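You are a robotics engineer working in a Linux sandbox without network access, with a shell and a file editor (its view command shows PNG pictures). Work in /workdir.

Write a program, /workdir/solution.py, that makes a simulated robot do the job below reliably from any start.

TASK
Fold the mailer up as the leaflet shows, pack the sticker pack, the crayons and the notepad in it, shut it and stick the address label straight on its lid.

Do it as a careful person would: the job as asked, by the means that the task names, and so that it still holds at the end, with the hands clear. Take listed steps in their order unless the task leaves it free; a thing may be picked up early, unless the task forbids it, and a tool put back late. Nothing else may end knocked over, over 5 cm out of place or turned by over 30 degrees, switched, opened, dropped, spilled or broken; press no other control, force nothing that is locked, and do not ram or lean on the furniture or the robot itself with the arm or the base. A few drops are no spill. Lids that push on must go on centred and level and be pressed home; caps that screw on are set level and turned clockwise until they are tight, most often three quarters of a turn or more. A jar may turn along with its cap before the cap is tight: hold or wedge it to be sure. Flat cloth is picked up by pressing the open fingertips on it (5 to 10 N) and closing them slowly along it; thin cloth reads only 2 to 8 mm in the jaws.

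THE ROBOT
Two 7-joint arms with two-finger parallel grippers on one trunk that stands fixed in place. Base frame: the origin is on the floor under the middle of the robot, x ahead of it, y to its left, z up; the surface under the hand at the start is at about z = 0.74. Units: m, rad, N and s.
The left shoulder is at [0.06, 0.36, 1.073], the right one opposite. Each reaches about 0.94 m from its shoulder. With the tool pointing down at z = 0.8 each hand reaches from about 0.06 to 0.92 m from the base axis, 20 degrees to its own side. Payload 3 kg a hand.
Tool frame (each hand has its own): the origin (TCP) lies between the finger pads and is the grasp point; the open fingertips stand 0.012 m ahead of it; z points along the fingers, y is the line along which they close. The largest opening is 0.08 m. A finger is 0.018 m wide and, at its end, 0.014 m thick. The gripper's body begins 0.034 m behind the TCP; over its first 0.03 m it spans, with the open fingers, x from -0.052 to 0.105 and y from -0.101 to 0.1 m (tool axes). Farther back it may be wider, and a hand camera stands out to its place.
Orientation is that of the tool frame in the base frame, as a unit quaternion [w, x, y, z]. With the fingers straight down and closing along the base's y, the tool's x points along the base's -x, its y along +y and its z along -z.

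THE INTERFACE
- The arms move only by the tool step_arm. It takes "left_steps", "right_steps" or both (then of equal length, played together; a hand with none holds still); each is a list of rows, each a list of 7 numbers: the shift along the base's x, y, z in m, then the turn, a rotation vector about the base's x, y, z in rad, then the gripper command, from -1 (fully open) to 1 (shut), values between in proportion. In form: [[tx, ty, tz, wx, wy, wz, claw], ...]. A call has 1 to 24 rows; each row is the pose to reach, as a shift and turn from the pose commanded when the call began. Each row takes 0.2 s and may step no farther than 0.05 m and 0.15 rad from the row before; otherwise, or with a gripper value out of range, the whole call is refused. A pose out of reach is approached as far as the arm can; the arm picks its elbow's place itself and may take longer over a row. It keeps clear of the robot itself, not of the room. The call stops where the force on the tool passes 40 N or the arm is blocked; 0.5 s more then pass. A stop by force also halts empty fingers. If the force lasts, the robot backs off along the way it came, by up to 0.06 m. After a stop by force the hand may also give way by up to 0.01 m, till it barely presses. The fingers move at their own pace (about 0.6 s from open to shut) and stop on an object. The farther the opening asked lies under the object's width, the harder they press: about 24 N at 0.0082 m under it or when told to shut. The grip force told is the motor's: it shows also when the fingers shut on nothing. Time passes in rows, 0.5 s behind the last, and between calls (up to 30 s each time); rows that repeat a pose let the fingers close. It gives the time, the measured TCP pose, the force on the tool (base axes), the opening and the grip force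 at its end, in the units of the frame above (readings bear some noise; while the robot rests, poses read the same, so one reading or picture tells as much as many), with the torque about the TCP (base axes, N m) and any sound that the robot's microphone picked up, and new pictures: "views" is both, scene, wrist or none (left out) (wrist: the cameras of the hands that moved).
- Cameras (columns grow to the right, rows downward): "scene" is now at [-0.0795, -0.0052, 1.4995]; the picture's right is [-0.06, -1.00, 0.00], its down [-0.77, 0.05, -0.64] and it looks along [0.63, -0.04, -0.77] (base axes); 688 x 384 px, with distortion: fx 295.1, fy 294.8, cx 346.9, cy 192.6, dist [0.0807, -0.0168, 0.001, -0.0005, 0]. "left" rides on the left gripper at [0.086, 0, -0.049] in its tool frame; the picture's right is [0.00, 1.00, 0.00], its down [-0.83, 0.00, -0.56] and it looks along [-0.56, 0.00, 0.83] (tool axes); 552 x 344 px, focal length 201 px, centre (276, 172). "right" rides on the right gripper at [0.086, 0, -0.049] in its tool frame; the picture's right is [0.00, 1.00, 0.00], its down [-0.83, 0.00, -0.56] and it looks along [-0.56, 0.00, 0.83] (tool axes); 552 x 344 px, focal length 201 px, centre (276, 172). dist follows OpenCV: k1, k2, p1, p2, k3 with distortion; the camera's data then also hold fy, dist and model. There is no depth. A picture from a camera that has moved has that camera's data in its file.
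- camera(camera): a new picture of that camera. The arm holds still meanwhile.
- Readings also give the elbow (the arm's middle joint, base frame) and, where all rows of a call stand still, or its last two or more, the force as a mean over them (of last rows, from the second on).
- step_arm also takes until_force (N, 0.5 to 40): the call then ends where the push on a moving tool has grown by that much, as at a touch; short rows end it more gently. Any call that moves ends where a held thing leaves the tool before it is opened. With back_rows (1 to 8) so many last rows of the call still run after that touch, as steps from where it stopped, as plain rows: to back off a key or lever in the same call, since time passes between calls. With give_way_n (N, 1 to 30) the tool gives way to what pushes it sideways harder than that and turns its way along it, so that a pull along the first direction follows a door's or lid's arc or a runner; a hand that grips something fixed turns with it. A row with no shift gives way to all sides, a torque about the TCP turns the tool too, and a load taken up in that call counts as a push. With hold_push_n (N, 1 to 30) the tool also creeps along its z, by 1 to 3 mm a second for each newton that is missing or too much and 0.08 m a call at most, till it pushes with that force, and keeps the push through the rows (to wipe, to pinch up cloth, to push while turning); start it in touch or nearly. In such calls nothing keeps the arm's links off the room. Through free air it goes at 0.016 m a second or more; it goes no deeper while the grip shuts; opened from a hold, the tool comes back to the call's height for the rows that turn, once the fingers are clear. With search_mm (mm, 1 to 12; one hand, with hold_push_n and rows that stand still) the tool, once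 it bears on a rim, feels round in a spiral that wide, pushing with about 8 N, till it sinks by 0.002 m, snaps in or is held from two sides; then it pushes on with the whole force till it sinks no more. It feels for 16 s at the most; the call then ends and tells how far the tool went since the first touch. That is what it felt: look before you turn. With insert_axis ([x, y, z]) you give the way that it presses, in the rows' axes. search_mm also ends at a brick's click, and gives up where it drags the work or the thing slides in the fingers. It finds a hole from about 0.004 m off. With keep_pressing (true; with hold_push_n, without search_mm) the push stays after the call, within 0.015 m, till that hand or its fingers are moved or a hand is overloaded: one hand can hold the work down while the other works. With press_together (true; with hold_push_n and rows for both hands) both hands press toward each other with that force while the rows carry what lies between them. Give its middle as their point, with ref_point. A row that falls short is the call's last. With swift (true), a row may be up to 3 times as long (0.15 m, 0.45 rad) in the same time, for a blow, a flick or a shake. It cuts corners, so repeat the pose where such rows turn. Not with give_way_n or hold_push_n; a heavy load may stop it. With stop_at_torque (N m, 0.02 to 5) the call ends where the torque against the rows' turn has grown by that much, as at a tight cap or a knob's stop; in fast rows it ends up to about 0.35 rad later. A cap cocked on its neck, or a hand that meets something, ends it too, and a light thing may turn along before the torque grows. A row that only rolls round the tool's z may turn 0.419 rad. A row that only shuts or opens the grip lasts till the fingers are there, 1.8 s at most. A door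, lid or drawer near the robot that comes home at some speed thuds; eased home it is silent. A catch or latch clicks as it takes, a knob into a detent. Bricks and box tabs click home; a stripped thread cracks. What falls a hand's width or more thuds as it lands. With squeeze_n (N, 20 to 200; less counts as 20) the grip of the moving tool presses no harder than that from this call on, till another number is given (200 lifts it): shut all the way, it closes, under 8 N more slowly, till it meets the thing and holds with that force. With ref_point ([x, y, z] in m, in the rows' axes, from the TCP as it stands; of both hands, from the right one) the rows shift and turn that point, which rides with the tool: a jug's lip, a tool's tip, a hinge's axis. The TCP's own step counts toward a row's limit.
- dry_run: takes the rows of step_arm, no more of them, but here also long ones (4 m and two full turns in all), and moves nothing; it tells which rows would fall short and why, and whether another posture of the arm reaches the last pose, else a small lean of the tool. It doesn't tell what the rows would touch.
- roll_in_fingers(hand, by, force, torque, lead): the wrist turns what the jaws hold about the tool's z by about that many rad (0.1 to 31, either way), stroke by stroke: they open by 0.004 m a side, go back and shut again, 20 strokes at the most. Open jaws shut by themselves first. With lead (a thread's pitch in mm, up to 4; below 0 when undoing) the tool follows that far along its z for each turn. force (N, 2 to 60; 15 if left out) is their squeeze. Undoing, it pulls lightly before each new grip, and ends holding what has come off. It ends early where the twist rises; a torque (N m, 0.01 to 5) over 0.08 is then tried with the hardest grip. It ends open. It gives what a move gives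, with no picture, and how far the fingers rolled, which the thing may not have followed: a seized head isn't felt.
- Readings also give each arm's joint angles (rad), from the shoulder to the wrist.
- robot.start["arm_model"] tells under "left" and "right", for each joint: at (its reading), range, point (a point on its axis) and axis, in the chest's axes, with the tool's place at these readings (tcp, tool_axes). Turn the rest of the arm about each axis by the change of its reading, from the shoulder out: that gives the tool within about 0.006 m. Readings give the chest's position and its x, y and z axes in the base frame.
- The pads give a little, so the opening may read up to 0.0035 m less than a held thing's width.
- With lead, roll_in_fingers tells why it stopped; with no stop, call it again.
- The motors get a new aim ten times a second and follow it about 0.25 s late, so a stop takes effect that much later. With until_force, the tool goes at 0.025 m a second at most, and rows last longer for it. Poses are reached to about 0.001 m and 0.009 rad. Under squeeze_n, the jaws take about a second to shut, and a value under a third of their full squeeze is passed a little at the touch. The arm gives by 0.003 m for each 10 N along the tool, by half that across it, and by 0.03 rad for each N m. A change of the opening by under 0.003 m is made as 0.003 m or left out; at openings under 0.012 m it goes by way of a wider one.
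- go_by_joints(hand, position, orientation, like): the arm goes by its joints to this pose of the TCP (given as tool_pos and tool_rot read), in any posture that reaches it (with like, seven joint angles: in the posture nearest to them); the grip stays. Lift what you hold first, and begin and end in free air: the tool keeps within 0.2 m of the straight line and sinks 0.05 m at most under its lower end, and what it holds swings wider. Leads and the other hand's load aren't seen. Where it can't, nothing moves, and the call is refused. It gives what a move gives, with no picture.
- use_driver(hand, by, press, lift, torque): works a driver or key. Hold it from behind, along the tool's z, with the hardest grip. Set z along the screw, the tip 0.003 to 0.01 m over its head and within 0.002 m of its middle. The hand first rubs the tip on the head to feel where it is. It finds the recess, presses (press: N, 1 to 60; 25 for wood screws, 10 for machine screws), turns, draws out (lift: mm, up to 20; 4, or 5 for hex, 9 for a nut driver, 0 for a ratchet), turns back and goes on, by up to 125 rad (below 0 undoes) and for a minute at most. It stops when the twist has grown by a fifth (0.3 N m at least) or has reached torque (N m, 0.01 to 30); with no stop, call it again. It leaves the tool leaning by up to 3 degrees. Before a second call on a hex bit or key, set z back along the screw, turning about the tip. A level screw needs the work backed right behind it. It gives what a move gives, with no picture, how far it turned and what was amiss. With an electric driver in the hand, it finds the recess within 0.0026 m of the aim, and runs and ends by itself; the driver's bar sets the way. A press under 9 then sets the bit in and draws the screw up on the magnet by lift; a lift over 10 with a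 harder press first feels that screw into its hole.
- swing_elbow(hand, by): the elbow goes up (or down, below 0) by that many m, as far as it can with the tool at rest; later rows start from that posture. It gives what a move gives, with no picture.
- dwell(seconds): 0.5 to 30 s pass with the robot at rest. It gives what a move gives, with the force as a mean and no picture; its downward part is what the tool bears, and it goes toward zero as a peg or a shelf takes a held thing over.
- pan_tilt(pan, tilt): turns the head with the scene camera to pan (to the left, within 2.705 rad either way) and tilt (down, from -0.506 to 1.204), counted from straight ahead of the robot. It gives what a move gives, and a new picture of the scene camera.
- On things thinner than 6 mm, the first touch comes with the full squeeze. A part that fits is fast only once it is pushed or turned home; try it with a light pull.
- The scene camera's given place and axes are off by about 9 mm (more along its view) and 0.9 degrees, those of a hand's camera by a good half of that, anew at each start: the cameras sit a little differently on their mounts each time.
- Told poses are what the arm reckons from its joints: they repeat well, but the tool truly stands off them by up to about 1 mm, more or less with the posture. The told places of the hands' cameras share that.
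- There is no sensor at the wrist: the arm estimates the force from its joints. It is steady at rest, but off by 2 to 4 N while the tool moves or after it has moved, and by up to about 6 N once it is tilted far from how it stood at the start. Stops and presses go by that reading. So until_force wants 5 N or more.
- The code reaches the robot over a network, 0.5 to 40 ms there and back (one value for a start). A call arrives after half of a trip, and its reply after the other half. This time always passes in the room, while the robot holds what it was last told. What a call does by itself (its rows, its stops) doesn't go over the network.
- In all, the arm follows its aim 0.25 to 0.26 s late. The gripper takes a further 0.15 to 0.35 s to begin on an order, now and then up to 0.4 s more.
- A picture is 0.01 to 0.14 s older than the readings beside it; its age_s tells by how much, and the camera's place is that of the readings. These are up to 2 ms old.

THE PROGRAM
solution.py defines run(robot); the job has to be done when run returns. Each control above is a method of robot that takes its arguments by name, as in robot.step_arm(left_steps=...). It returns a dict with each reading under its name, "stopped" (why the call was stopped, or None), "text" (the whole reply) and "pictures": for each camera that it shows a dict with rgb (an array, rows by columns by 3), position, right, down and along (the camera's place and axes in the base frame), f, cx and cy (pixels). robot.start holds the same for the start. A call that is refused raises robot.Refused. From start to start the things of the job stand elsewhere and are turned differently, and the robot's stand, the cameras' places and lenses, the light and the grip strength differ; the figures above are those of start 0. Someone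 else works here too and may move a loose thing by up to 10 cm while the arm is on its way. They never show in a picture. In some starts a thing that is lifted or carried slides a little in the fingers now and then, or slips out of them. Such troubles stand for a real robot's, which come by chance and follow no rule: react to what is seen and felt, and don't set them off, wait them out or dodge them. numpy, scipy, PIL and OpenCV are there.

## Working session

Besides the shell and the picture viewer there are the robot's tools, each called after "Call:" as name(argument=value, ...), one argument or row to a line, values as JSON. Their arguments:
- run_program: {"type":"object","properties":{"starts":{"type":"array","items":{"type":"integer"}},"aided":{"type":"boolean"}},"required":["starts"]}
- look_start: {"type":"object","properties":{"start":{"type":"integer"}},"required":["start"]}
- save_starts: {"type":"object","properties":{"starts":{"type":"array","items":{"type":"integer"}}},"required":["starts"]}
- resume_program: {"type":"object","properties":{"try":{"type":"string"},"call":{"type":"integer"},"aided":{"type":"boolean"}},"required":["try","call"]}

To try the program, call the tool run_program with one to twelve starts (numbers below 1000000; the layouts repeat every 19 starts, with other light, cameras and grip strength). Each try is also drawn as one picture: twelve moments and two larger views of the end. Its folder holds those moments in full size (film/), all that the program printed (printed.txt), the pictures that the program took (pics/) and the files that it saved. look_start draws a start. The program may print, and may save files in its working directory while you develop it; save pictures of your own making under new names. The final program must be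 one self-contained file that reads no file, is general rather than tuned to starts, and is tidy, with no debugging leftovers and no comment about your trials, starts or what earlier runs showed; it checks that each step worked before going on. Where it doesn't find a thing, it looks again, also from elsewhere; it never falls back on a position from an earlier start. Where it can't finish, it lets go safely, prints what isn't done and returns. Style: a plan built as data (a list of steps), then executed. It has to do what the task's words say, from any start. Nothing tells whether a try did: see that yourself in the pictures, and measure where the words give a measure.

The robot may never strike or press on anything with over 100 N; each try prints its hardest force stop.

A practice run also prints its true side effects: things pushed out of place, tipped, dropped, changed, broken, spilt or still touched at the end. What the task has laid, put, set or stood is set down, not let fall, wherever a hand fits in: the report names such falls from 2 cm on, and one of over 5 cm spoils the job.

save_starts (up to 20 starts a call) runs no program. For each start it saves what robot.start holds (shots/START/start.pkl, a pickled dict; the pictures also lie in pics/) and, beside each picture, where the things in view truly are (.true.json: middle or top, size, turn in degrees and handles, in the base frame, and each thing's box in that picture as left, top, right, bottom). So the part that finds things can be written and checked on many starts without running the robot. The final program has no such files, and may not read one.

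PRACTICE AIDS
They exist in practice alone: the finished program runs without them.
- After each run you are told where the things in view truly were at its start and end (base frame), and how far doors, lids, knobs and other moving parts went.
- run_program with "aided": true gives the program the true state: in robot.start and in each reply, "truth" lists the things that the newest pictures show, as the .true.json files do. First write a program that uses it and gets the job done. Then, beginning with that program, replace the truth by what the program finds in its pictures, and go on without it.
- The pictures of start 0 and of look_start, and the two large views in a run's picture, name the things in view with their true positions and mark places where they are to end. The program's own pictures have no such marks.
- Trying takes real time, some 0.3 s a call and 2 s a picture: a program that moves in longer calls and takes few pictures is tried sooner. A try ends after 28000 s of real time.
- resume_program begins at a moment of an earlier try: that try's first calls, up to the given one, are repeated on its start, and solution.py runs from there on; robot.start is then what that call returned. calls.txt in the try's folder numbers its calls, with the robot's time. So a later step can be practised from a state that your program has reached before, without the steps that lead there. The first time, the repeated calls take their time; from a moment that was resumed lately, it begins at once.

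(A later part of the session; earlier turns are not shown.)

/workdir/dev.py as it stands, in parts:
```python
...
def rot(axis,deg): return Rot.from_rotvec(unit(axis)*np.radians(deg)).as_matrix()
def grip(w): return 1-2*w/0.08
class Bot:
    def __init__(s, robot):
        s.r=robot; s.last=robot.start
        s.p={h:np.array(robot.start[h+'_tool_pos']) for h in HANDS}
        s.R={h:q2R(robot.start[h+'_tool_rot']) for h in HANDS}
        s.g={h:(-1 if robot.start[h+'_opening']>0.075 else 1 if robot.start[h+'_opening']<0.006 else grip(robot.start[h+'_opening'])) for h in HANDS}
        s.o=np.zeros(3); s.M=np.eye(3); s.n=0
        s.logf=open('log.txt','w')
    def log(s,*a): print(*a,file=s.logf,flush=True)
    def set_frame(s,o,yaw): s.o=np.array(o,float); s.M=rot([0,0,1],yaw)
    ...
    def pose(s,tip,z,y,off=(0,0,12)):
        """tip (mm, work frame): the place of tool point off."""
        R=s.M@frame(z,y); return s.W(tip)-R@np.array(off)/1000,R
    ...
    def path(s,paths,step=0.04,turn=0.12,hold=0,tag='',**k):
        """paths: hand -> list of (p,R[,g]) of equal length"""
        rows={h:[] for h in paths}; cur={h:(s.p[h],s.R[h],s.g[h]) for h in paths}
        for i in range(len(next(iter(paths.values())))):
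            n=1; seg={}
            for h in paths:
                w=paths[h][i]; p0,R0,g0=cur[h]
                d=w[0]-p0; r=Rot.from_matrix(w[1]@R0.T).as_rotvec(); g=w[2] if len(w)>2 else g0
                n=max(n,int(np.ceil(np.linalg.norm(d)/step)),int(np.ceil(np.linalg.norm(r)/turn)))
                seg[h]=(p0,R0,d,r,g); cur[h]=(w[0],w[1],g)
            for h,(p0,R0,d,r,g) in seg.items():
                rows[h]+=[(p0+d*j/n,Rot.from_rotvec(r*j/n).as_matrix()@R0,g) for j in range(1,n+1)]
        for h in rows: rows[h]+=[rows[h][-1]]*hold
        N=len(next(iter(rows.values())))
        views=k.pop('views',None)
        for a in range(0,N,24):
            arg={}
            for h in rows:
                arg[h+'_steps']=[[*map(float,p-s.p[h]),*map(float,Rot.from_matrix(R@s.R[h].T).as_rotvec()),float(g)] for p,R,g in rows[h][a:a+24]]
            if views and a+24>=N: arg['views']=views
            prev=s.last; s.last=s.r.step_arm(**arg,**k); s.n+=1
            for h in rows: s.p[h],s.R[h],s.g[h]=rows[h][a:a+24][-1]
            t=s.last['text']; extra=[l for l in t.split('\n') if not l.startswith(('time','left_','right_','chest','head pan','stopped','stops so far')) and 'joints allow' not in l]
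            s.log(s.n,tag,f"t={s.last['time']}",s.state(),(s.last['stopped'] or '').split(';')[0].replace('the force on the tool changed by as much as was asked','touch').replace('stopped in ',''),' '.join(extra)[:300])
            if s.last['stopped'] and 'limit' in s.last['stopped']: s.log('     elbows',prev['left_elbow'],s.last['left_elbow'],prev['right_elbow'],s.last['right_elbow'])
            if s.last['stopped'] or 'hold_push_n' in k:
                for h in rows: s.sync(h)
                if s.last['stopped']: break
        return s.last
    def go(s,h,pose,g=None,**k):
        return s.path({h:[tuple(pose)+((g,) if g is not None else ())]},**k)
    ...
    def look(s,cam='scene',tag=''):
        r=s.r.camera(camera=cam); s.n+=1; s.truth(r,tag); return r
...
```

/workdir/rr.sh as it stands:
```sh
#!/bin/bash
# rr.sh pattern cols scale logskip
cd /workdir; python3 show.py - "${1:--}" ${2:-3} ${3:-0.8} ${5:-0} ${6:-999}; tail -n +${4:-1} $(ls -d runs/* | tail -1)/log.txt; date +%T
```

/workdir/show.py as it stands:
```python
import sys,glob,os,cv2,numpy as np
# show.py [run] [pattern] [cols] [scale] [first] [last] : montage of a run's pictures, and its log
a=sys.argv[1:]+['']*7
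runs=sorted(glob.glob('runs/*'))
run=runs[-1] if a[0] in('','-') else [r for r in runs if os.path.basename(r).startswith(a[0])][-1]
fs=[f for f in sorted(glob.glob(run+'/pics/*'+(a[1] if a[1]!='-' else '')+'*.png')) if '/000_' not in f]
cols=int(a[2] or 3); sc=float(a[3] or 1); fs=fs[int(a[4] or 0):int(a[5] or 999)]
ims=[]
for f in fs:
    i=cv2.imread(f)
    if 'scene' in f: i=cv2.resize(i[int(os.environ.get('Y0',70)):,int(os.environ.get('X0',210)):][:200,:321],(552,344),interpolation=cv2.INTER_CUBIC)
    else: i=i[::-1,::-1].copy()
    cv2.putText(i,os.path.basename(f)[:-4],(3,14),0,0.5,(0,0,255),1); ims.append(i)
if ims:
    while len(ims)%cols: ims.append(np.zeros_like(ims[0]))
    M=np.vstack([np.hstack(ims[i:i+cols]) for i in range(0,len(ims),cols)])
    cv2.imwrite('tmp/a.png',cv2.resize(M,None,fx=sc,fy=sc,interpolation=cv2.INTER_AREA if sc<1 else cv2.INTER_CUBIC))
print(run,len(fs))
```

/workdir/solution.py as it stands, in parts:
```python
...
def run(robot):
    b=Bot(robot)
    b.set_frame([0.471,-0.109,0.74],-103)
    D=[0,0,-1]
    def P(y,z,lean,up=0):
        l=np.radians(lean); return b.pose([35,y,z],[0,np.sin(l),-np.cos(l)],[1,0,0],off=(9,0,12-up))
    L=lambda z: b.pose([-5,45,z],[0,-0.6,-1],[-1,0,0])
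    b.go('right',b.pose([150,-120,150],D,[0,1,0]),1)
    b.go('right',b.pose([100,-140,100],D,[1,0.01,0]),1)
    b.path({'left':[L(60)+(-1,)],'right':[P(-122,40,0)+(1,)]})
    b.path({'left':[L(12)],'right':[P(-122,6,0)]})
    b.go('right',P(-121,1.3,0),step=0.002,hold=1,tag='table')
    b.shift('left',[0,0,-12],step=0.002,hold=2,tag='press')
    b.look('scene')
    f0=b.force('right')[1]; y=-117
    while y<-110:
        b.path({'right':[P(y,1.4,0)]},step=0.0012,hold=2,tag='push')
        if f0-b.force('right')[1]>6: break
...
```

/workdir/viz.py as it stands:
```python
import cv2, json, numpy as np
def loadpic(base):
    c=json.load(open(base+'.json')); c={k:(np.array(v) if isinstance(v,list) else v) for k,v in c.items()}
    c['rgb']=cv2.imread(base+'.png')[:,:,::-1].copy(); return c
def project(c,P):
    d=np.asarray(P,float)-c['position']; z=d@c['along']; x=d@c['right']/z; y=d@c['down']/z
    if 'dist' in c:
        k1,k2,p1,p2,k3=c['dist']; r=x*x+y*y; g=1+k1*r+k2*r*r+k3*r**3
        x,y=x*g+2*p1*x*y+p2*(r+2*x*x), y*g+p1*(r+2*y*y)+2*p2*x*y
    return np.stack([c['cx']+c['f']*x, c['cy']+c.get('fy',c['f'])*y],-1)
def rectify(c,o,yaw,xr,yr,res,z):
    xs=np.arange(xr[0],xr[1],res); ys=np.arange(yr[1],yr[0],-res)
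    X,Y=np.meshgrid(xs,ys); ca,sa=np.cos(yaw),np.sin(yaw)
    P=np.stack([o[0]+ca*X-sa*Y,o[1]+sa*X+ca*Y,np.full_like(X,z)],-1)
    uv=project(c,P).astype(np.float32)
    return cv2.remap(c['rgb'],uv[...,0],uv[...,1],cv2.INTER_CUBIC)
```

View /workdir/tmp/a.png

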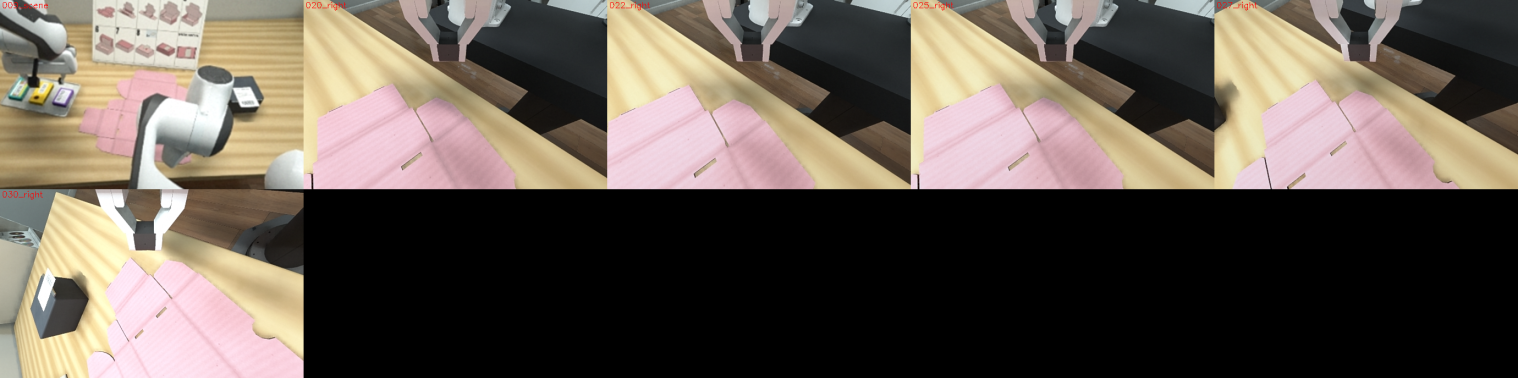

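```bash
cd /workdir; python3 - <<'E'
s=open('dev.py').read()
s=s.replace("class Bot:","""DOWN=np.array([[-1.,0,0],[0,1,0],[0,0,-1]])
def split(R):
    z=R[:,2]; ax=np.cross([0,0,-1],z); n=np.linalg.norm(ax)
    tilt=ax/n*np.arctan2(n,-z[2]) if n>1e-9 else np.zeros(3)
    T=Rot.from_rotvec(-tilt).as_matrix()@R@DOWN.T
    psi=(np.degrees(np.arctan2(T[1,0],T[0,0]))+100)%360-100
    return tilt,psi
def join(tilt,psi): return Rot.from_rotvec(tilt).as_matrix()@rot([0,0,1],psi)@DOWN
def blend(R0,R1,t):
    (a,p),(b,q)=split(R0),split(R1)
    if np.linalg.norm(Rot.from_matrix(R1@R0.T).as_rotvec())<0.5: q=p+(q-p+180)%360-180
    return join(a+(b-a)*t,p+(q-p)*t)
def turn_between(R0,R1):
    Rs=[blend(R0,R1,t) for t in np.linspace(0,1,9)]
    return 8*max(np.linalg.norm(Rot.from_matrix(b@a.T).as_rotvec()) for a,b in zip(Rs,Rs[1:]))
class Bot:""")
s=s.replace("r=Rot.from_matrix(w[1]@R0.T).as_rotvec(); g=","r=w[1]; g=").replace("int(np.ceil(np.linalg.norm(r)/turn))","int(np.ceil(turn_between(R0,r)/turn))")
s=s.replace("Rot.from_rotvec(r*j/n).as_matrix()@R0,g)","blend(R0,r,j/n),g)")
s=s.replace("            if s.last['stopped'] and 'limit'","            if 'out of reach' in t: raise SystemExit('out of reach')\n            if s.last['stopped'] and 'limit'")
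open('dev.py','w').write(s)
s=open('solution.py').read()
s=s.replace("    b.go('right',b.pose([150,-120,150],D,[0,1,0]),1)\n    b.go('right',b.pose([100,-140,100],D,[1,0.01,0]),1)\n","")
open('solution.py','w').write(s)
E
```

```text
(no output)
```

Call:
run_program(
  starts=[0],
  aided=true,
)

```text
start 0: the program ran to its end; ended at 33 s after 23 calls; force stops 0; side effects: mailer is still touched; picture: runs/014_start0/film.png
truly, at the start (base frame, m): mailer middle [0.471, -0.109, 0.741], turned -103.0 degrees; sticker pack middle [0.639, 0.254, 0.752], turned -17.0 degrees; mailer inside top [0.475, -0.11, 0.743], turned -103.0 degrees; crayons middle [0.662, 0.329, 0.753], turned -15.0 degrees; notepad middle [0.616, 0.176, 0.752], turned -18.0 degrees; address label middle [0.531, -0.439, 0.815], turned -89.0 degrees; order tray middle [0.64, 0.255, 0.745], turned -17.0 degrees; mailer left inner wall middle [0.516, 0.078, 0.741], turned to 0.0 degrees (shut 90.0, open 0.0); mailer right wall top middle [0.434, -0.264, 0.741], turned to 0.0 degrees (shut 90.0, open 0.0); mailer right outer wall middle [0.441, -0.233, 0.741], turned to -0.0 degrees (shut 90.0, open 0.0); mailer right back ear middle [0.527, -0.247, 0.741], turned to 0.0 degrees (shut 90.0, open 0.0); mailer right inner wall middle [0.426, -0.295, 0.741], turned to 0.0 degrees (shut 90.0, open 0.0); mailer left wall top middle [0.508, 0.047, 0.741], turned to 0.0 degrees (shut 90.0, open 0.0); mailer right front ear middle [0.358, -0.206, 0.741], turned to -0.0 degrees (shut 90.0, open 0.0); mailer right lid wing middle [0.616, -0.255, 0.741], turned to 0.0 degrees (shut 90.0, open 0.0); label feeder middle [0.572, -0.438, 0.777], turned -89.0 degrees
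truly, at the end (base frame, m): mailer middle [0.474, -0.111, 0.741], turned -103.0 degrees; sticker pack middle [0.639, 0.254, 0.752], turned -17.0 degrees; mailer inside top [0.478, -0.112, 0.743], turned -103.0 degrees; crayons middle [0.662, 0.329, 0.753], turned -15.0 degrees; notepad middle [0.616, 0.176, 0.752], turned -18.0 degrees; address label middle [0.531, -0.439, 0.815], turned -89.0 degrees; mailer back wall middle [0.56, -0.13, 0.741], turned to 0.0 degrees (shut 90.0, open 0.0); mailer front wall middle [0.389, -0.091, 0.742], turned to 0.8 degrees (shut 90.0, open 0.0); mailer right front ear middle [0.363, -0.21, 0.742], turned to 0.0 degrees (shut 90.0, open 0.0); mailer left back ear middle [0.585, -0.012, 0.742], turned to 0.0 degrees (shut 90.0, open 0.0); mailer lid middle [0.644, -0.149, 0.742], turned to 0.0 degrees (shut 90.0, open 0.0); mailer right back ear middle [0.532, -0.248, 0.742], turned to 0.0 degrees (shut 90.0, open 0.0); mailer left outer wall middle [0.502, 0.014, 0.742], turned to 0.1 degrees (shut 90.0, open 0.0); mailer right outer wall middle [0.446, -0.235, 0.742], turned to 0.1 degrees (shut 90.0, open 0.0); mailer left front ear middle [0.416, 0.026, 0.742], turned to 0.0 degrees (shut 90.0, open 0.0); mailer left lid wing middle [0.669, -0.044, 0.742], turned to -0.0 degrees (shut 90.0, open 0.0)
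truly, parts that move: mailer left inner wall turns from 90 (shut) to 0 (open) degrees: 0 at the start, 0 to 0 on the way, -0 at the end; mailer right wall top turns from 90 (shut) to 0 (open) degrees: 0 at the start, 0 to 0 on the way, 0 at the end; mailer right outer wall turns from 90 (shut) to 0 (open) degrees: -0 at the start, -0 to 0.1 on the way, 0.1 at the end; mailer right back ear turns from 90 (shut) to 0 (open) degrees: 0 at the start, 0 to 0 on the way, 0 at the end; mailer right inner wall turns from 90 (shut) to 0 (open) degrees: 0 at the start, 0 to 0 on the way, 0 at the end; mailer left wall top turns from 90 (shut) to 0 (open) degrees: 0 at the start, 0 to 0 on the way, -0 at the end; mailer right front ear turns from 90 (shut) to 0 (open) degrees: -0 at the start, -0 to -0 on the way, 0 at the end; mailer right lid wing turns from 90 (shut) to 0 (open) degrees: 0 at the start, 0 to 0 on the way, 0 at the end
```

```bash
/workdir/rr.sh - 5 0.55 1
```

```text
runs/014_start0 6
1  t=5.5 l -20.4,42.9,66.6 F 0.3,-1.0,-1.4 o80 | r 39.3,-124.6,50.9 F 0.4,2.2,-0.8 o0  
2  t=6.2 l -4.8,44.7,60.1 F -0.8,-0.4,-1.5 o80 | r 34.6,-130.9,39.8 F 2.0,1.6,-0.5 o0  
3  t=7.2 l -5.3,45.4,12.0 F -0.1,-0.9,-2.4 o80 | r 35.1,-131.0,6.0 F 1.5,0.3,-0.6 o0  
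4 table t=8.5 l -5.1,45.0,12.0 F -0.3,-1.1,-2.4 o80 | r 35.2,-130.0,1.4 F 0.7,-0.2,-0.7 o0  
5 press t=10.8 l -4.4,46.0,7.1 F -4.7,-7.7,14.2 o80 | r 35.1,-130.3,1.6 F 0.8,-0.1,-0.4 o0  
   truth  mailer [-0.  1.  1.] yaw -103.0 tilt 0
7 push t=12.6 l -4.3,46.0,7.1 F -2.6,-5.1,13.1 o80 | r 35.0,-126.2,1.2 F 0.5,0.5,0.0 o0  
8 push t=13.7 l -4.2,46.1,7.1 F -2.5,-5.0,13.1 o80 | r 34.8,-125.4,1.4 F 0.5,0.6,-0.3 o0  
9 push t=14.8 l -4.3,46.2,7.1 F -2.4,-5.1,13.0 o80 | r 34.8,-124.8,1.6 F 0.6,0.2,-0.3 o0  
10 push t=15.9 l -4.3,46.2,7.1 F -2.3,-4.7,12.8 o80 | r 34.8,-124.7,1.6 F 1.3,-2.5,-0.3 o0  
11 push t=17.0 l -4.2,47.1,7.1 F -1.0,-2.6,12.0 o80 | r 35.3,-123.4,1.3 F 2.1,-4.7,0.2 o0  
12 push t=18.1 l -4.3,47.2,7.1 F -1.1,-2.4,12.1 o80 | r 35.3,-123.3,1.4 F 1.4,-6.0,0.6 o0  
13 push t=19.2 l -4.2,47.5,7.2 F -0.1,-0.8,11.5 o80 | r 35.2,-122.2,1.5 F 1.7,-7.3,0.6 o0  
14 first t=20.9 l -4.3,48.0,7.3 F -0.1,0.5,11.1 o80 | r 35.6,-121.6,5.0 F 0.2,-5.5,-1.5 o0  
   truth  mailer [1. 3. 2.] yaw -103.0 tilt 1 BW=0.7 FW=1.5
16 first t=23.3 l -4.3,48.0,7.2 F -1.5,-0.3,11.6 o80 | r 34.7,-128.9,1.7 F 1.0,0.6,-0.4 o0  
   truth  mailer [1. 3. 1.] yaw -103.0 tilt 0 FW=1.3
18 second t=26.4 l -4.3,48.1,7.2 F -1.0,0.2,11.4 o80 | r 34.9,-121.5,4.5 F -0.7,-5.0,-2.1 o0  
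   truth  mailer [1. 3. 2.] yaw -103.0 tilt 1 BW=1.0 FW=1.4
20 lean t=29.4 l -4.2,48.3,7.1 F -0.6,1.0,10.4 o80 | r 35.1,-117.8,7.7 F 0.2,1.4,-0.2 o0  
   truth  mailer [1. 3. 1.] yaw -103.0 tilt 0 FW=0.8
22 lean t=33.1 l -4.2,48.3,7.0 F -1.0,0.5,11.1 o80 | r 34.6,-109.9,15.8 F 2.2,2.8,-1.4 o0  
   truth  mailer [1. 3. 1.] yaw -103.0 tilt 0 FW=0.8
10:22:15
```

View /workdir/tmp/a.png

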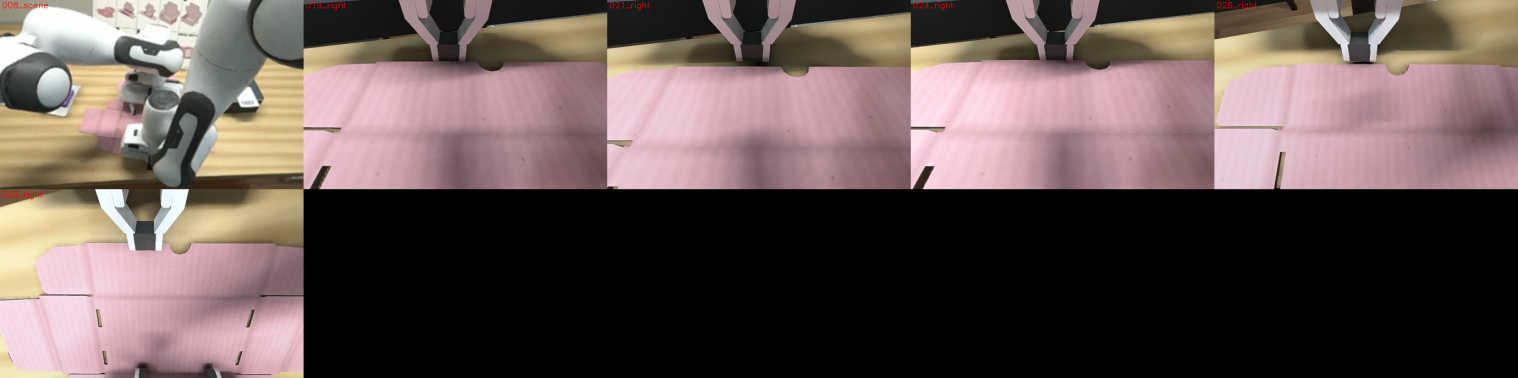

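```bash
cd /workdir; cat > solution.py <<'E'
import sys; sys.path.insert(0,'/workdir')
from dev import *
def run(robot):
    b=Bot(robot)
    b.set_frame([0.471,-0.109,0.74],-103)
    def P(y,z,roll,w):
        """y,z: the far bottom edge of the inner finger"""
        l=np.radians(roll); return b.pose([35,y,z],[0,-np.sin(l),-np.cos(l)],[0,1,0],off=(0,w/2+14,12))+(grip(w),)
    h='right'
    b.path({h:[P(-26,40,0,80)]})
    b.path({h:[P(-26,8,-0.7,80)]},hold=1)
    b.path({h:[P(-26,-1,-0.7,80)]},step=0.002,hold=2,tag='press')
    b.look(h)
    b.path({h:[P(-31,-1,-0.7,70)]},step=0.002,hold=4,tag='close')
    b.look(h)
    b.path({h:[P(-31,-1,3,70)]},turn=0.02,hold=1,tag='roll')
    b.look(h)
    b.path({h:[P(-33,-1,8,66)]},turn=0.02,hold=1,tag='roll')
    b.look(h)
    b.path({h:[P(-35,-1,14,62)]},turn=0.02,hold=1,tag='roll')
    b.look(h)
    b.path({h:[P(-37,-1,20,56)]},turn=0.02,hold=1,tag='roll')
    b.look(h)
    b.path({h:[P(-40,-1,25,46)]},turn=0.02,hold=1,tag='roll')
    b.look(h)
    b.path({h:[P(-42,0,25,35)]},turn=0.02,hold=2,tag='roll')
    b.look(h)
    b.path({h:[P(-42,0,15,20)]},turn=0.02,hold=2,tag='roll')
    b.look(h)
    b.path({h:[P(-42,3,15,20)]},turn=0.02,hold=2,tag='roll')
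    b.path({h:[P(-22,3,15,60)]},step=0.01,hold=2,tag='open')
    b.look(h)
E
```

```text
(no output)
```

Call:
run_program(
  starts=[0],
  aided=true,
)

```text
start 0: the program crashed; ended at 0 s after 1 calls; force stops 0; side effects: none; picture: runs/015_start0/film.png
truly, at the start (base frame, m): mailer middle [0.471, -0.109, 0.741], turned -103.0 degrees; sticker pack middle [0.639, 0.254, 0.752], turned -17.0 degrees; mailer inside top [0.475, -0.11, 0.743], turned -103.0 degrees; crayons middle [0.662, 0.329, 0.753], turned -15.0 degrees; notepad middle [0.616, 0.176, 0.752], turned -18.0 degrees; address label middle [0.531, -0.439, 0.815], turned -89.0 degrees; order tray middle [0.64, 0.255, 0.745], turned -17.0 degrees; mailer left inner wall middle [0.516, 0.078, 0.741], turned to 0.0 degrees (shut 90.0, open 0.0); mailer right wall top middle [0.434, -0.264, 0.741], turned to 0.0 degrees (shut 90.0, open 0.0); mailer right outer wall middle [0.441, -0.233, 0.741], turned to -0.0 degrees (shut 90.0, open 0.0); mailer right back ear middle [0.527, -0.247, 0.741], turned to 0.0 degrees (shut 90.0, open 0.0); mailer right inner wall middle [0.426, -0.295, 0.741], turned to 0.0 degrees (shut 90.0, open 0.0); mailer left wall top middle [0.508, 0.047, 0.741], turned to 0.0 degrees (shut 90.0, open 0.0); mailer right front ear middle [0.358, -0.206, 0.741], turned to -0.0 degrees (shut 90.0, open 0.0); mailer right lid wing middle [0.616, -0.255, 0.741], turned to 0.0 degrees (shut 90.0, open 0.0); label feeder middle [0.572, -0.438, 0.777], turned -89.0 degrees
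truly, at the end (base frame, m): mailer middle [0.471, -0.109, 0.741], turned -103.0 degrees; sticker pack middle [0.639, 0.254, 0.752], turned -17.0 degrees; mailer inside top [0.475, -0.11, 0.743], turned -103.0 degrees; crayons middle [0.662, 0.329, 0.753], turned -15.0 degrees; notepad middle [0.616, 0.176, 0.752], turned -18.0 degrees; address label middle [0.531, -0.439, 0.815], turned -89.0 degrees; order tray middle [0.64, 0.255, 0.745], turned -17.0 degrees; mailer left inner wall middle [0.516, 0.078, 0.741], turned to 0.0 degrees (shut 90.0, open 0.0); mailer right wall top middle [0.434, -0.264, 0.741], turned to 0.0 degrees (shut 90.0, open 0.0); mailer right outer wall middle [0.441, -0.233, 0.741], turned to -0.0 degrees (shut 90.0, open 0.0); mailer right back ear middle [0.527, -0.247, 0.741], turned to 0.0 degrees (shut 90.0, open 0.0); mailer right inner wall middle [0.426, -0.295, 0.741], turned to 0.0 degrees (shut 90.0, open 0.0); mailer left wall top middle [0.508, 0.047, 0.741], turned to 0.0 degrees (shut 90.0, open 0.0); mailer right front ear middle [0.358, -0.206, 0.741], turned to -0.0 degrees (shut 90.0, open 0.0); mailer right lid wing middle [0.616, -0.255, 0.741], turned to 0.0 degrees (shut 90.0, open 0.0); label feeder middle [0.572, -0.438, 0.777], turned -89.0 degrees
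truly, parts that move: mailer left inner wall turns from 90 (shut) to 0 (open) degrees: 0 at the start, 0 to 0 on the way, 0 at the end; mailer right wall top turns from 90 (shut) to 0 (open) degrees: 0 at the start, 0 to 0 on the way, 0 at the end; mailer right outer wall turns from 90 (shut) to 0 (open) degrees: -0 at the start, -0 to -0 on the way, -0 at the end; mailer right back ear turns from 90 (shut) to 0 (open) degrees: 0 at the start, 0 to 0 on the way, 0 at the end; mailer right inner wall turns from 90 (shut) to 0 (open) degrees: 0 at the start, 0 to 0 on the way, 0 at the end; mailer left wall top turns from 90 (shut) to 0 (open) degrees: 0 at the start, 0 to 0 on the way, 0 at the end; mailer right front ear turns from 90 (shut) to 0 (open) degrees: -0 at the start, -0 to -0 on the way, -0 at the end; mailer right lid wing turns from 90 (shut) to 0 (open) degrees: 0 at the start, 0 to 0 on the way, 0 at the end
Traceback (most recent call last):
  File "solution.py", line 10, in run
    b.path({h:[P(-26,40,0,80)]})
    ~~~~~~^^^^^^^^^^^^^^^^^^^^^^
  File "/workdir/dev.py", line 70, in path
    prev=s.last; s.last=s.r.step_arm(**arg,**k); s.n+=1
                        ~~~~~~~~~~~~^^^^^^^^^^^
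Refused: -1999.0 is not a number from -1 to 1
```

```bash
/workdir/rr.sh - 5 0.65 1
```

```text
runs/015_start0 0
10:24:00
```

View /workdir/tmp/a.png

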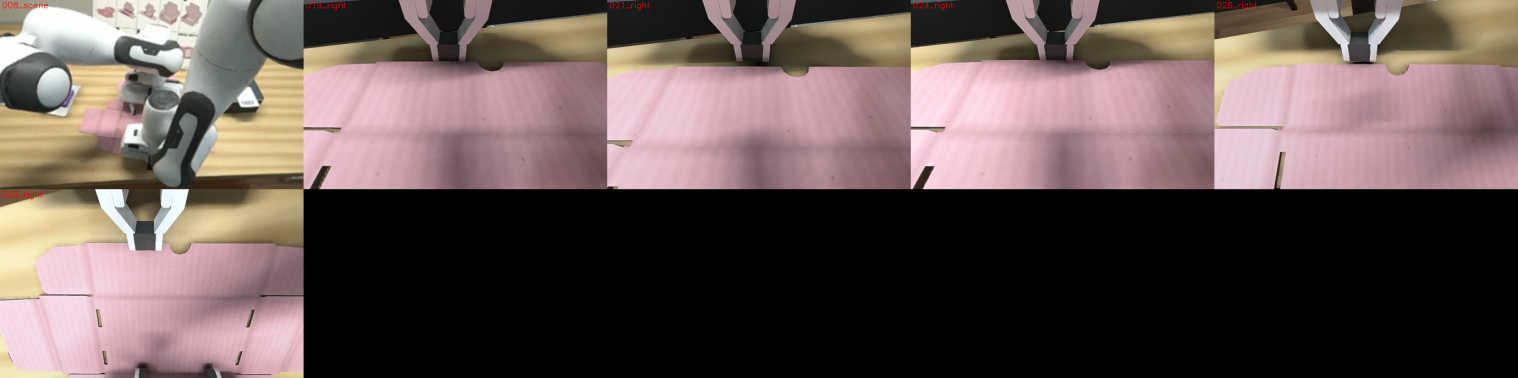

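```bash
cd /workdir; sed -i 's|def grip(w): return 1-2\*w/0.08|def grip(w): return 1-2*w/80|; s|else grip(robot.start\[h+._opening.\]))|else grip(1000*robot.start[h+"_opening"]))|' dev.py; grep -n "grip(" dev.py
```

```text
10:def grip(w): return 1-2*w/80
31:        s.g={h:(-1 if robot.start[h+'_opening']>0.075 else 1 if robot.start[h+'_opening']<0.006 else grip(1000*robot.start[h+"_opening"])) for h in HANDS}
```

Call:
run_program(
  starts=[0],
  aided=true,
)

```text
start 0: the program ran to its end; ended at 28 s after 24 calls; force stops 0; side effects: mailer is still touched; picture: runs/016_start0/film.png
truly, at the start (base frame, m): mailer middle [0.471, -0.109, 0.741], turned -103.0 degrees; sticker pack middle [0.639, 0.254, 0.752], turned -17.0 degrees; mailer inside top [0.475, -0.11, 0.743], turned -103.0 degrees; crayons middle [0.662, 0.329, 0.753], turned -15.0 degrees; notepad middle [0.616, 0.176, 0.752], turned -18.0 degrees; address label middle [0.531, -0.439, 0.815], turned -89.0 degrees; order tray middle [0.64, 0.255, 0.745], turned -17.0 degrees; mailer left inner wall middle [0.516, 0.078, 0.741], turned to 0.0 degrees (shut 90.0, open 0.0); mailer right wall top middle [0.434, -0.264, 0.741], turned to 0.0 degrees (shut 90.0, open 0.0); mailer right outer wall middle [0.441, -0.233, 0.741], turned to -0.0 degrees (shut 90.0, open 0.0); mailer right back ear middle [0.527, -0.247, 0.741], turned to 0.0 degrees (shut 90.0, open 0.0); mailer right inner wall middle [0.426, -0.295, 0.741], turned to 0.0 degrees (shut 90.0, open 0.0); mailer left wall top middle [0.508, 0.047, 0.741], turned to 0.0 degrees (shut 90.0, open 0.0); mailer right front ear middle [0.358, -0.206, 0.741], turned to -0.0 degrees (shut 90.0, open 0.0); mailer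 right lid wing middle [0.616, -0.255, 0.741], turned to 0.0 degrees (shut 90.0, open 0.0); label feeder middle [0.572, -0.438, 0.777], turned -89.0 degrees
truly, at the end (base frame, m): mailer middle [0.47, -0.106, 0.741], turned -104.0 degrees; sticker pack middle [0.639, 0.254, 0.752], turned -17.0 degrees; mailer inside top [0.474, -0.107, 0.743], turned -104.0 degrees; crayons middle [0.662, 0.329, 0.753], turned -15.0 degrees; notepad middle [0.616, 0.176, 0.752], turned -18.0 degrees; address label middle [0.531, -0.439, 0.815], turned -89.0 degrees; mailer front wall middle [0.385, -0.085, 0.742], turned to 1.0 degrees (shut 90.0, open 0.0); mailer right front ear middle [0.357, -0.203, 0.742], turned to 0.0 degrees (shut 90.0, open 0.0); mailer right outer wall middle [0.44, -0.23, 0.742], turned to 0.0 degrees (shut 90.0, open 0.0); mailer right wall top middle [0.432, -0.262, 0.742], turned to -0.0 degrees (shut 90.0, open 0.0); mailer back wall middle [0.556, -0.127, 0.741], turned to -0.0 degrees (shut 90.0, open 0.0); mailer left front ear middle [0.415, 0.032, 0.742], turned to 0.1 degrees (shut 90.0, open 0.0); mailer right inner wall middle [0.424, -0.292, 0.742], turned to -0.0 degrees (shut 90.0, open 0.0); mailer right back ear middle [0.525, -0.244, 0.742], turned to 0.0 degrees (shut 90.0, open 0.0); mailer left outer wall middle [0.5, 0.018, 0.742], turned to 0.0 degrees (shut 90.0, open 0.0); mailer left wall top middle [0.508, 0.049, 0.742], turned to -0.0 degrees (shut 90.0, open 0.0)
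truly, parts that move: mailer left inner wall turns from 90 (shut) to 0 (open) degrees: 0 at the start, 0 to 0 on the way, 0 at the end; mailer right wall top turns from 90 (shut) to 0 (open) degrees: 0 at the start, 0 to 0 on the way, -0 at the end; mailer right outer wall turns from 90 (shut) to 0 (open) degrees: -0 at the start, -0 to 0.2 on the way, 0 at the end; mailer right back ear turns from 90 (shut) to 0 (open) degrees: 0 at the start, 0 to 0 on the way, 0 at the end; mailer right inner wall turns from 90 (shut) to 0 (open) degrees: 0 at the start, 0 to 0 on the way, -0 at the end; mailer left wall top turns from 90 (shut) to 0 (open) degrees: 0 at the start, 0 to 0 on the way, -0 at the end; mailer right front ear turns from 90 (shut) to 0 (open) degrees: -0 at the start, -0 to -0 on the way, 0 at the end; mailer right lid wing turns from 90 (shut) to 0 (open) degrees: 0 at the start, 0 to 0 on the way, 0 at the end
```

```bash
/workdir/rr.sh - 5 0.65 1
```

```text
runs/016_start0 10
1  t=5.3 l -393.1,5.9,232.5 F 0.5,-0.4,0.2 o80 | r 75.7,-37.2,137.2 F 0.5,1.8,-0.5 o80  
2  t=8.8 l -393.1,6.0,232.4 F 1.7,-1.5,0.2 o80 | r 35.0,-80.5,39.9 F 1.6,1.6,1.0 o80  
3  t=9.7 l -393.3,6.0,232.5 F 0.4,-1.7,-0.7 o80 | r 34.8,-79.7,7.4 F 1.2,1.5,-0.3 o80  
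4 press t=11.6 l -393.2,5.8,232.5 F 0.1,-1.5,-0.8 o80 | r 34.9,-79.6,2.4 F 2.6,-0.6,9.1 o80  
   truth  mailer [0. 0. 1.] yaw -103.0 tilt 0
6 close t=13.6 l -393.2,5.8,232.5 F 0.0,-0.9,-0.6 o80 | r 34.6,-78.9,2.4 F 2.8,0.5,10.1 o72  
   truth  mailer [-1.  1.  1.] yaw -103.0 tilt 0
8 roll t=15.1 l -393.1,5.9,232.5 F -1.5,-0.9,0.1 o80 | r 34.4,-78.7,4.9 F 0.5,-0.8,8.5 o69  
   truth  mailer [-1.  1.  1.] yaw -103.0 tilt 0 FW=1.0
10 roll t=16.8 l -393.2,5.9,232.5 F -0.2,-2.4,0.4 o80 | r 34.2,-78.7,8.7 F 1.9,-0.3,7.7 o65  
   truth  mailer [-1. -0.  1.] yaw -104.0 tilt 0 FW=1.0
12 roll t=18.7 l -393.2,5.9,232.6 F -0.3,-0.9,0.1 o80 | r 34.8,-77.7,12.9 F 2.1,-0.3,8.0 o62  
   truth  mailer [-1. -1.  1.] yaw -104.0 tilt 0 FW=1.0
14 roll t=20.6 l -393.1,5.9,232.5 F 0.4,0.2,1.5 o80 | r 34.5,-75.7,16.2 F 2.2,-0.5,8.9 o55  
   truth  mailer [-1. -2.  1.] yaw -104.0 tilt 0 FW=1.0
16 roll t=22.4 l -393.1,5.8,232.6 F 0.1,0.2,0.4 o80 | r 34.8,-73.3,17.6 F 4.3,-2.8,9.3 o45  
   truth  mailer [-2. -5.  1.] yaw -104.0 tilt 0 FW=1.0
18 roll t=23.5 l -393.2,5.9,232.6 F 0.5,-1.1,1.4 o80 | r 35.0,-69.9,15.5 F 2.2,-1.3,7.1 o34  
   truth  mailer [-2. -6.  1.] yaw -104.0 tilt 0 FW=1.0
20 roll t=26.2 l -393.2,5.8,232.6 F -0.5,-0.5,0.3 o80 | r 34.7,-66.1,8.6 F -0.6,-3.3,7.5 o19  
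   truth  mailer [-2. -5.  1.] yaw -104.0 tilt 0 FW=1.0
22 roll t=27.4 l -393.2,6.0,232.5 F -0.7,-0.7,0.1 o80 | r 35.0,-65.5,9.6 F 0.1,-0.3,-0.9 o20  
23 open t=28.5 l -393.2,6.0,232.5 F -0.7,-0.7,0.2 o80 | r 35.1,-64.1,14.5 F 0.6,-0.7,-1.4 o60  
   truth  mailer [-3. -2.  1.] yaw -104.0 tilt 0 FW=1.0
10:25:35
```

View /workdir/tmp/a.png

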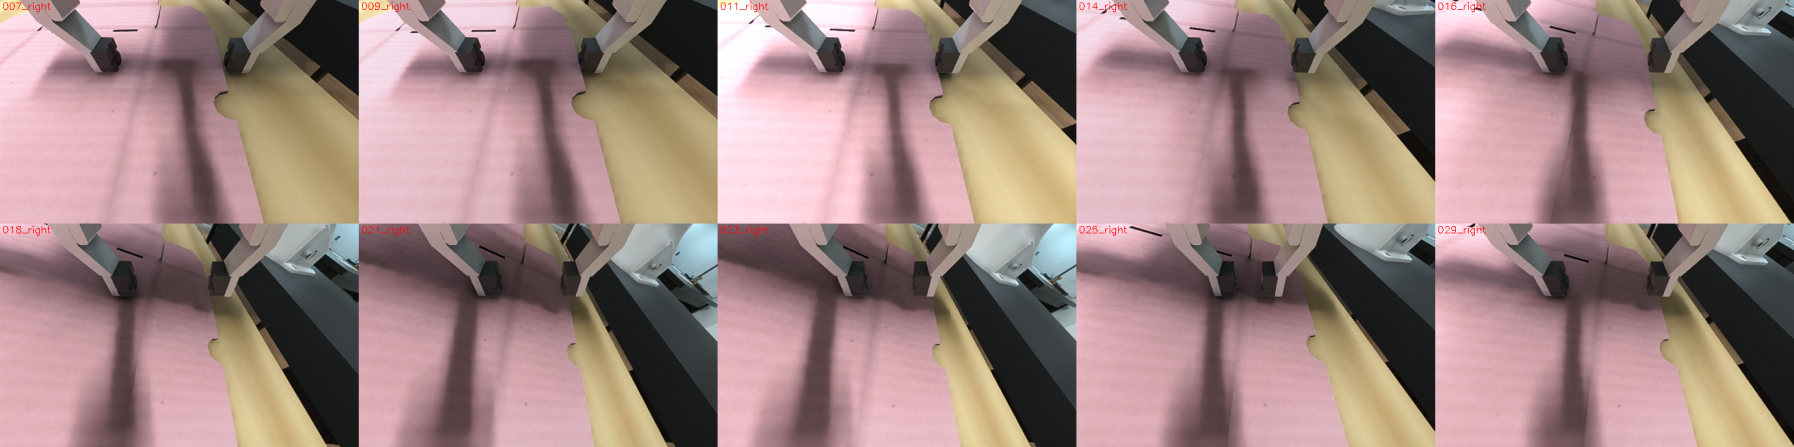

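```bash
cd /workdir; cat >> viz.py <<'E'
def ray(c,uv):
    uv=np.asarray(uv,float); x=(uv[...,0]-c['cx'])/c['f']; y=(uv[...,1]-c['cy'])/c.get('fy',c['f'])
    if 'dist' in c:
        k1,k2,p1,p2,k3=c['dist']; x0,y0=x,y
        for _ in range(8):
            r=x*x+y*y; g=1+k1*r+k2*r*r+k3*r**3
            x,y=(x0-2*p1*x*y-p2*(r+2*x*x))/g,(y0-p1*(r+2*y*y)-2*p2*x*y)/g
    return x[...,None]*c['right']+y[...,None]*c['down']+c['along']
def back(c,uv,z):
    d=ray(c,uv); return c['position']+d*((z-c['position'][2])/d[...,2])[...,None]
E
python3 - <<'E'
from viz import *
ims=[]
for s in range(19):
    c=loadpic(f'shots/{s}/pics/000_scene')
    I=rectify(c,(0,0),-np.pi/2,(-.7,.7),(0.05,1.0),0.003,0.74).copy()
    for x in (0.2,0.3,0.4): v=int((1.0-x)/.003); cv2.line(I,(0,v),(12,v),(255,0,0)); cv2.line(I,(228,v),(238,v),(255,0,0)); cv2.line(I,(455,v),(467,v),(255,0,0))
    for y in (-.36,.36): cv2.circle(I,(int((.7-y)/.003),int(.94/.003)),20,(0,0,255))
    cv2.putText(I,str(s),(5,20),0,0.7,(255,0,0),2); ims.append(I)
ims.append(ims[0]*0)
cv2.imwrite('tmp/a.png',np.vstack([np.hstack(ims[i:i+4]) for i in range(0,20,4)])[:,:,::-1])
c=loadpic('runs/002_start0/pics/009_right')
for u in (60,276,500):
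    col=c['rgb'][:,u].astype(float).sum(1); v=np.argmax(np.diff(col[:120])); print(u,v,back(c,[u,v+.5],0.74))
E
```

```text
60 60 [ 0.29166735 -0.43040992  0.74      ]
276 60 [ 0.29245303 -0.11051078  0.74      ]
500 9 [0.21822211 0.21961811 0.74      ]
```

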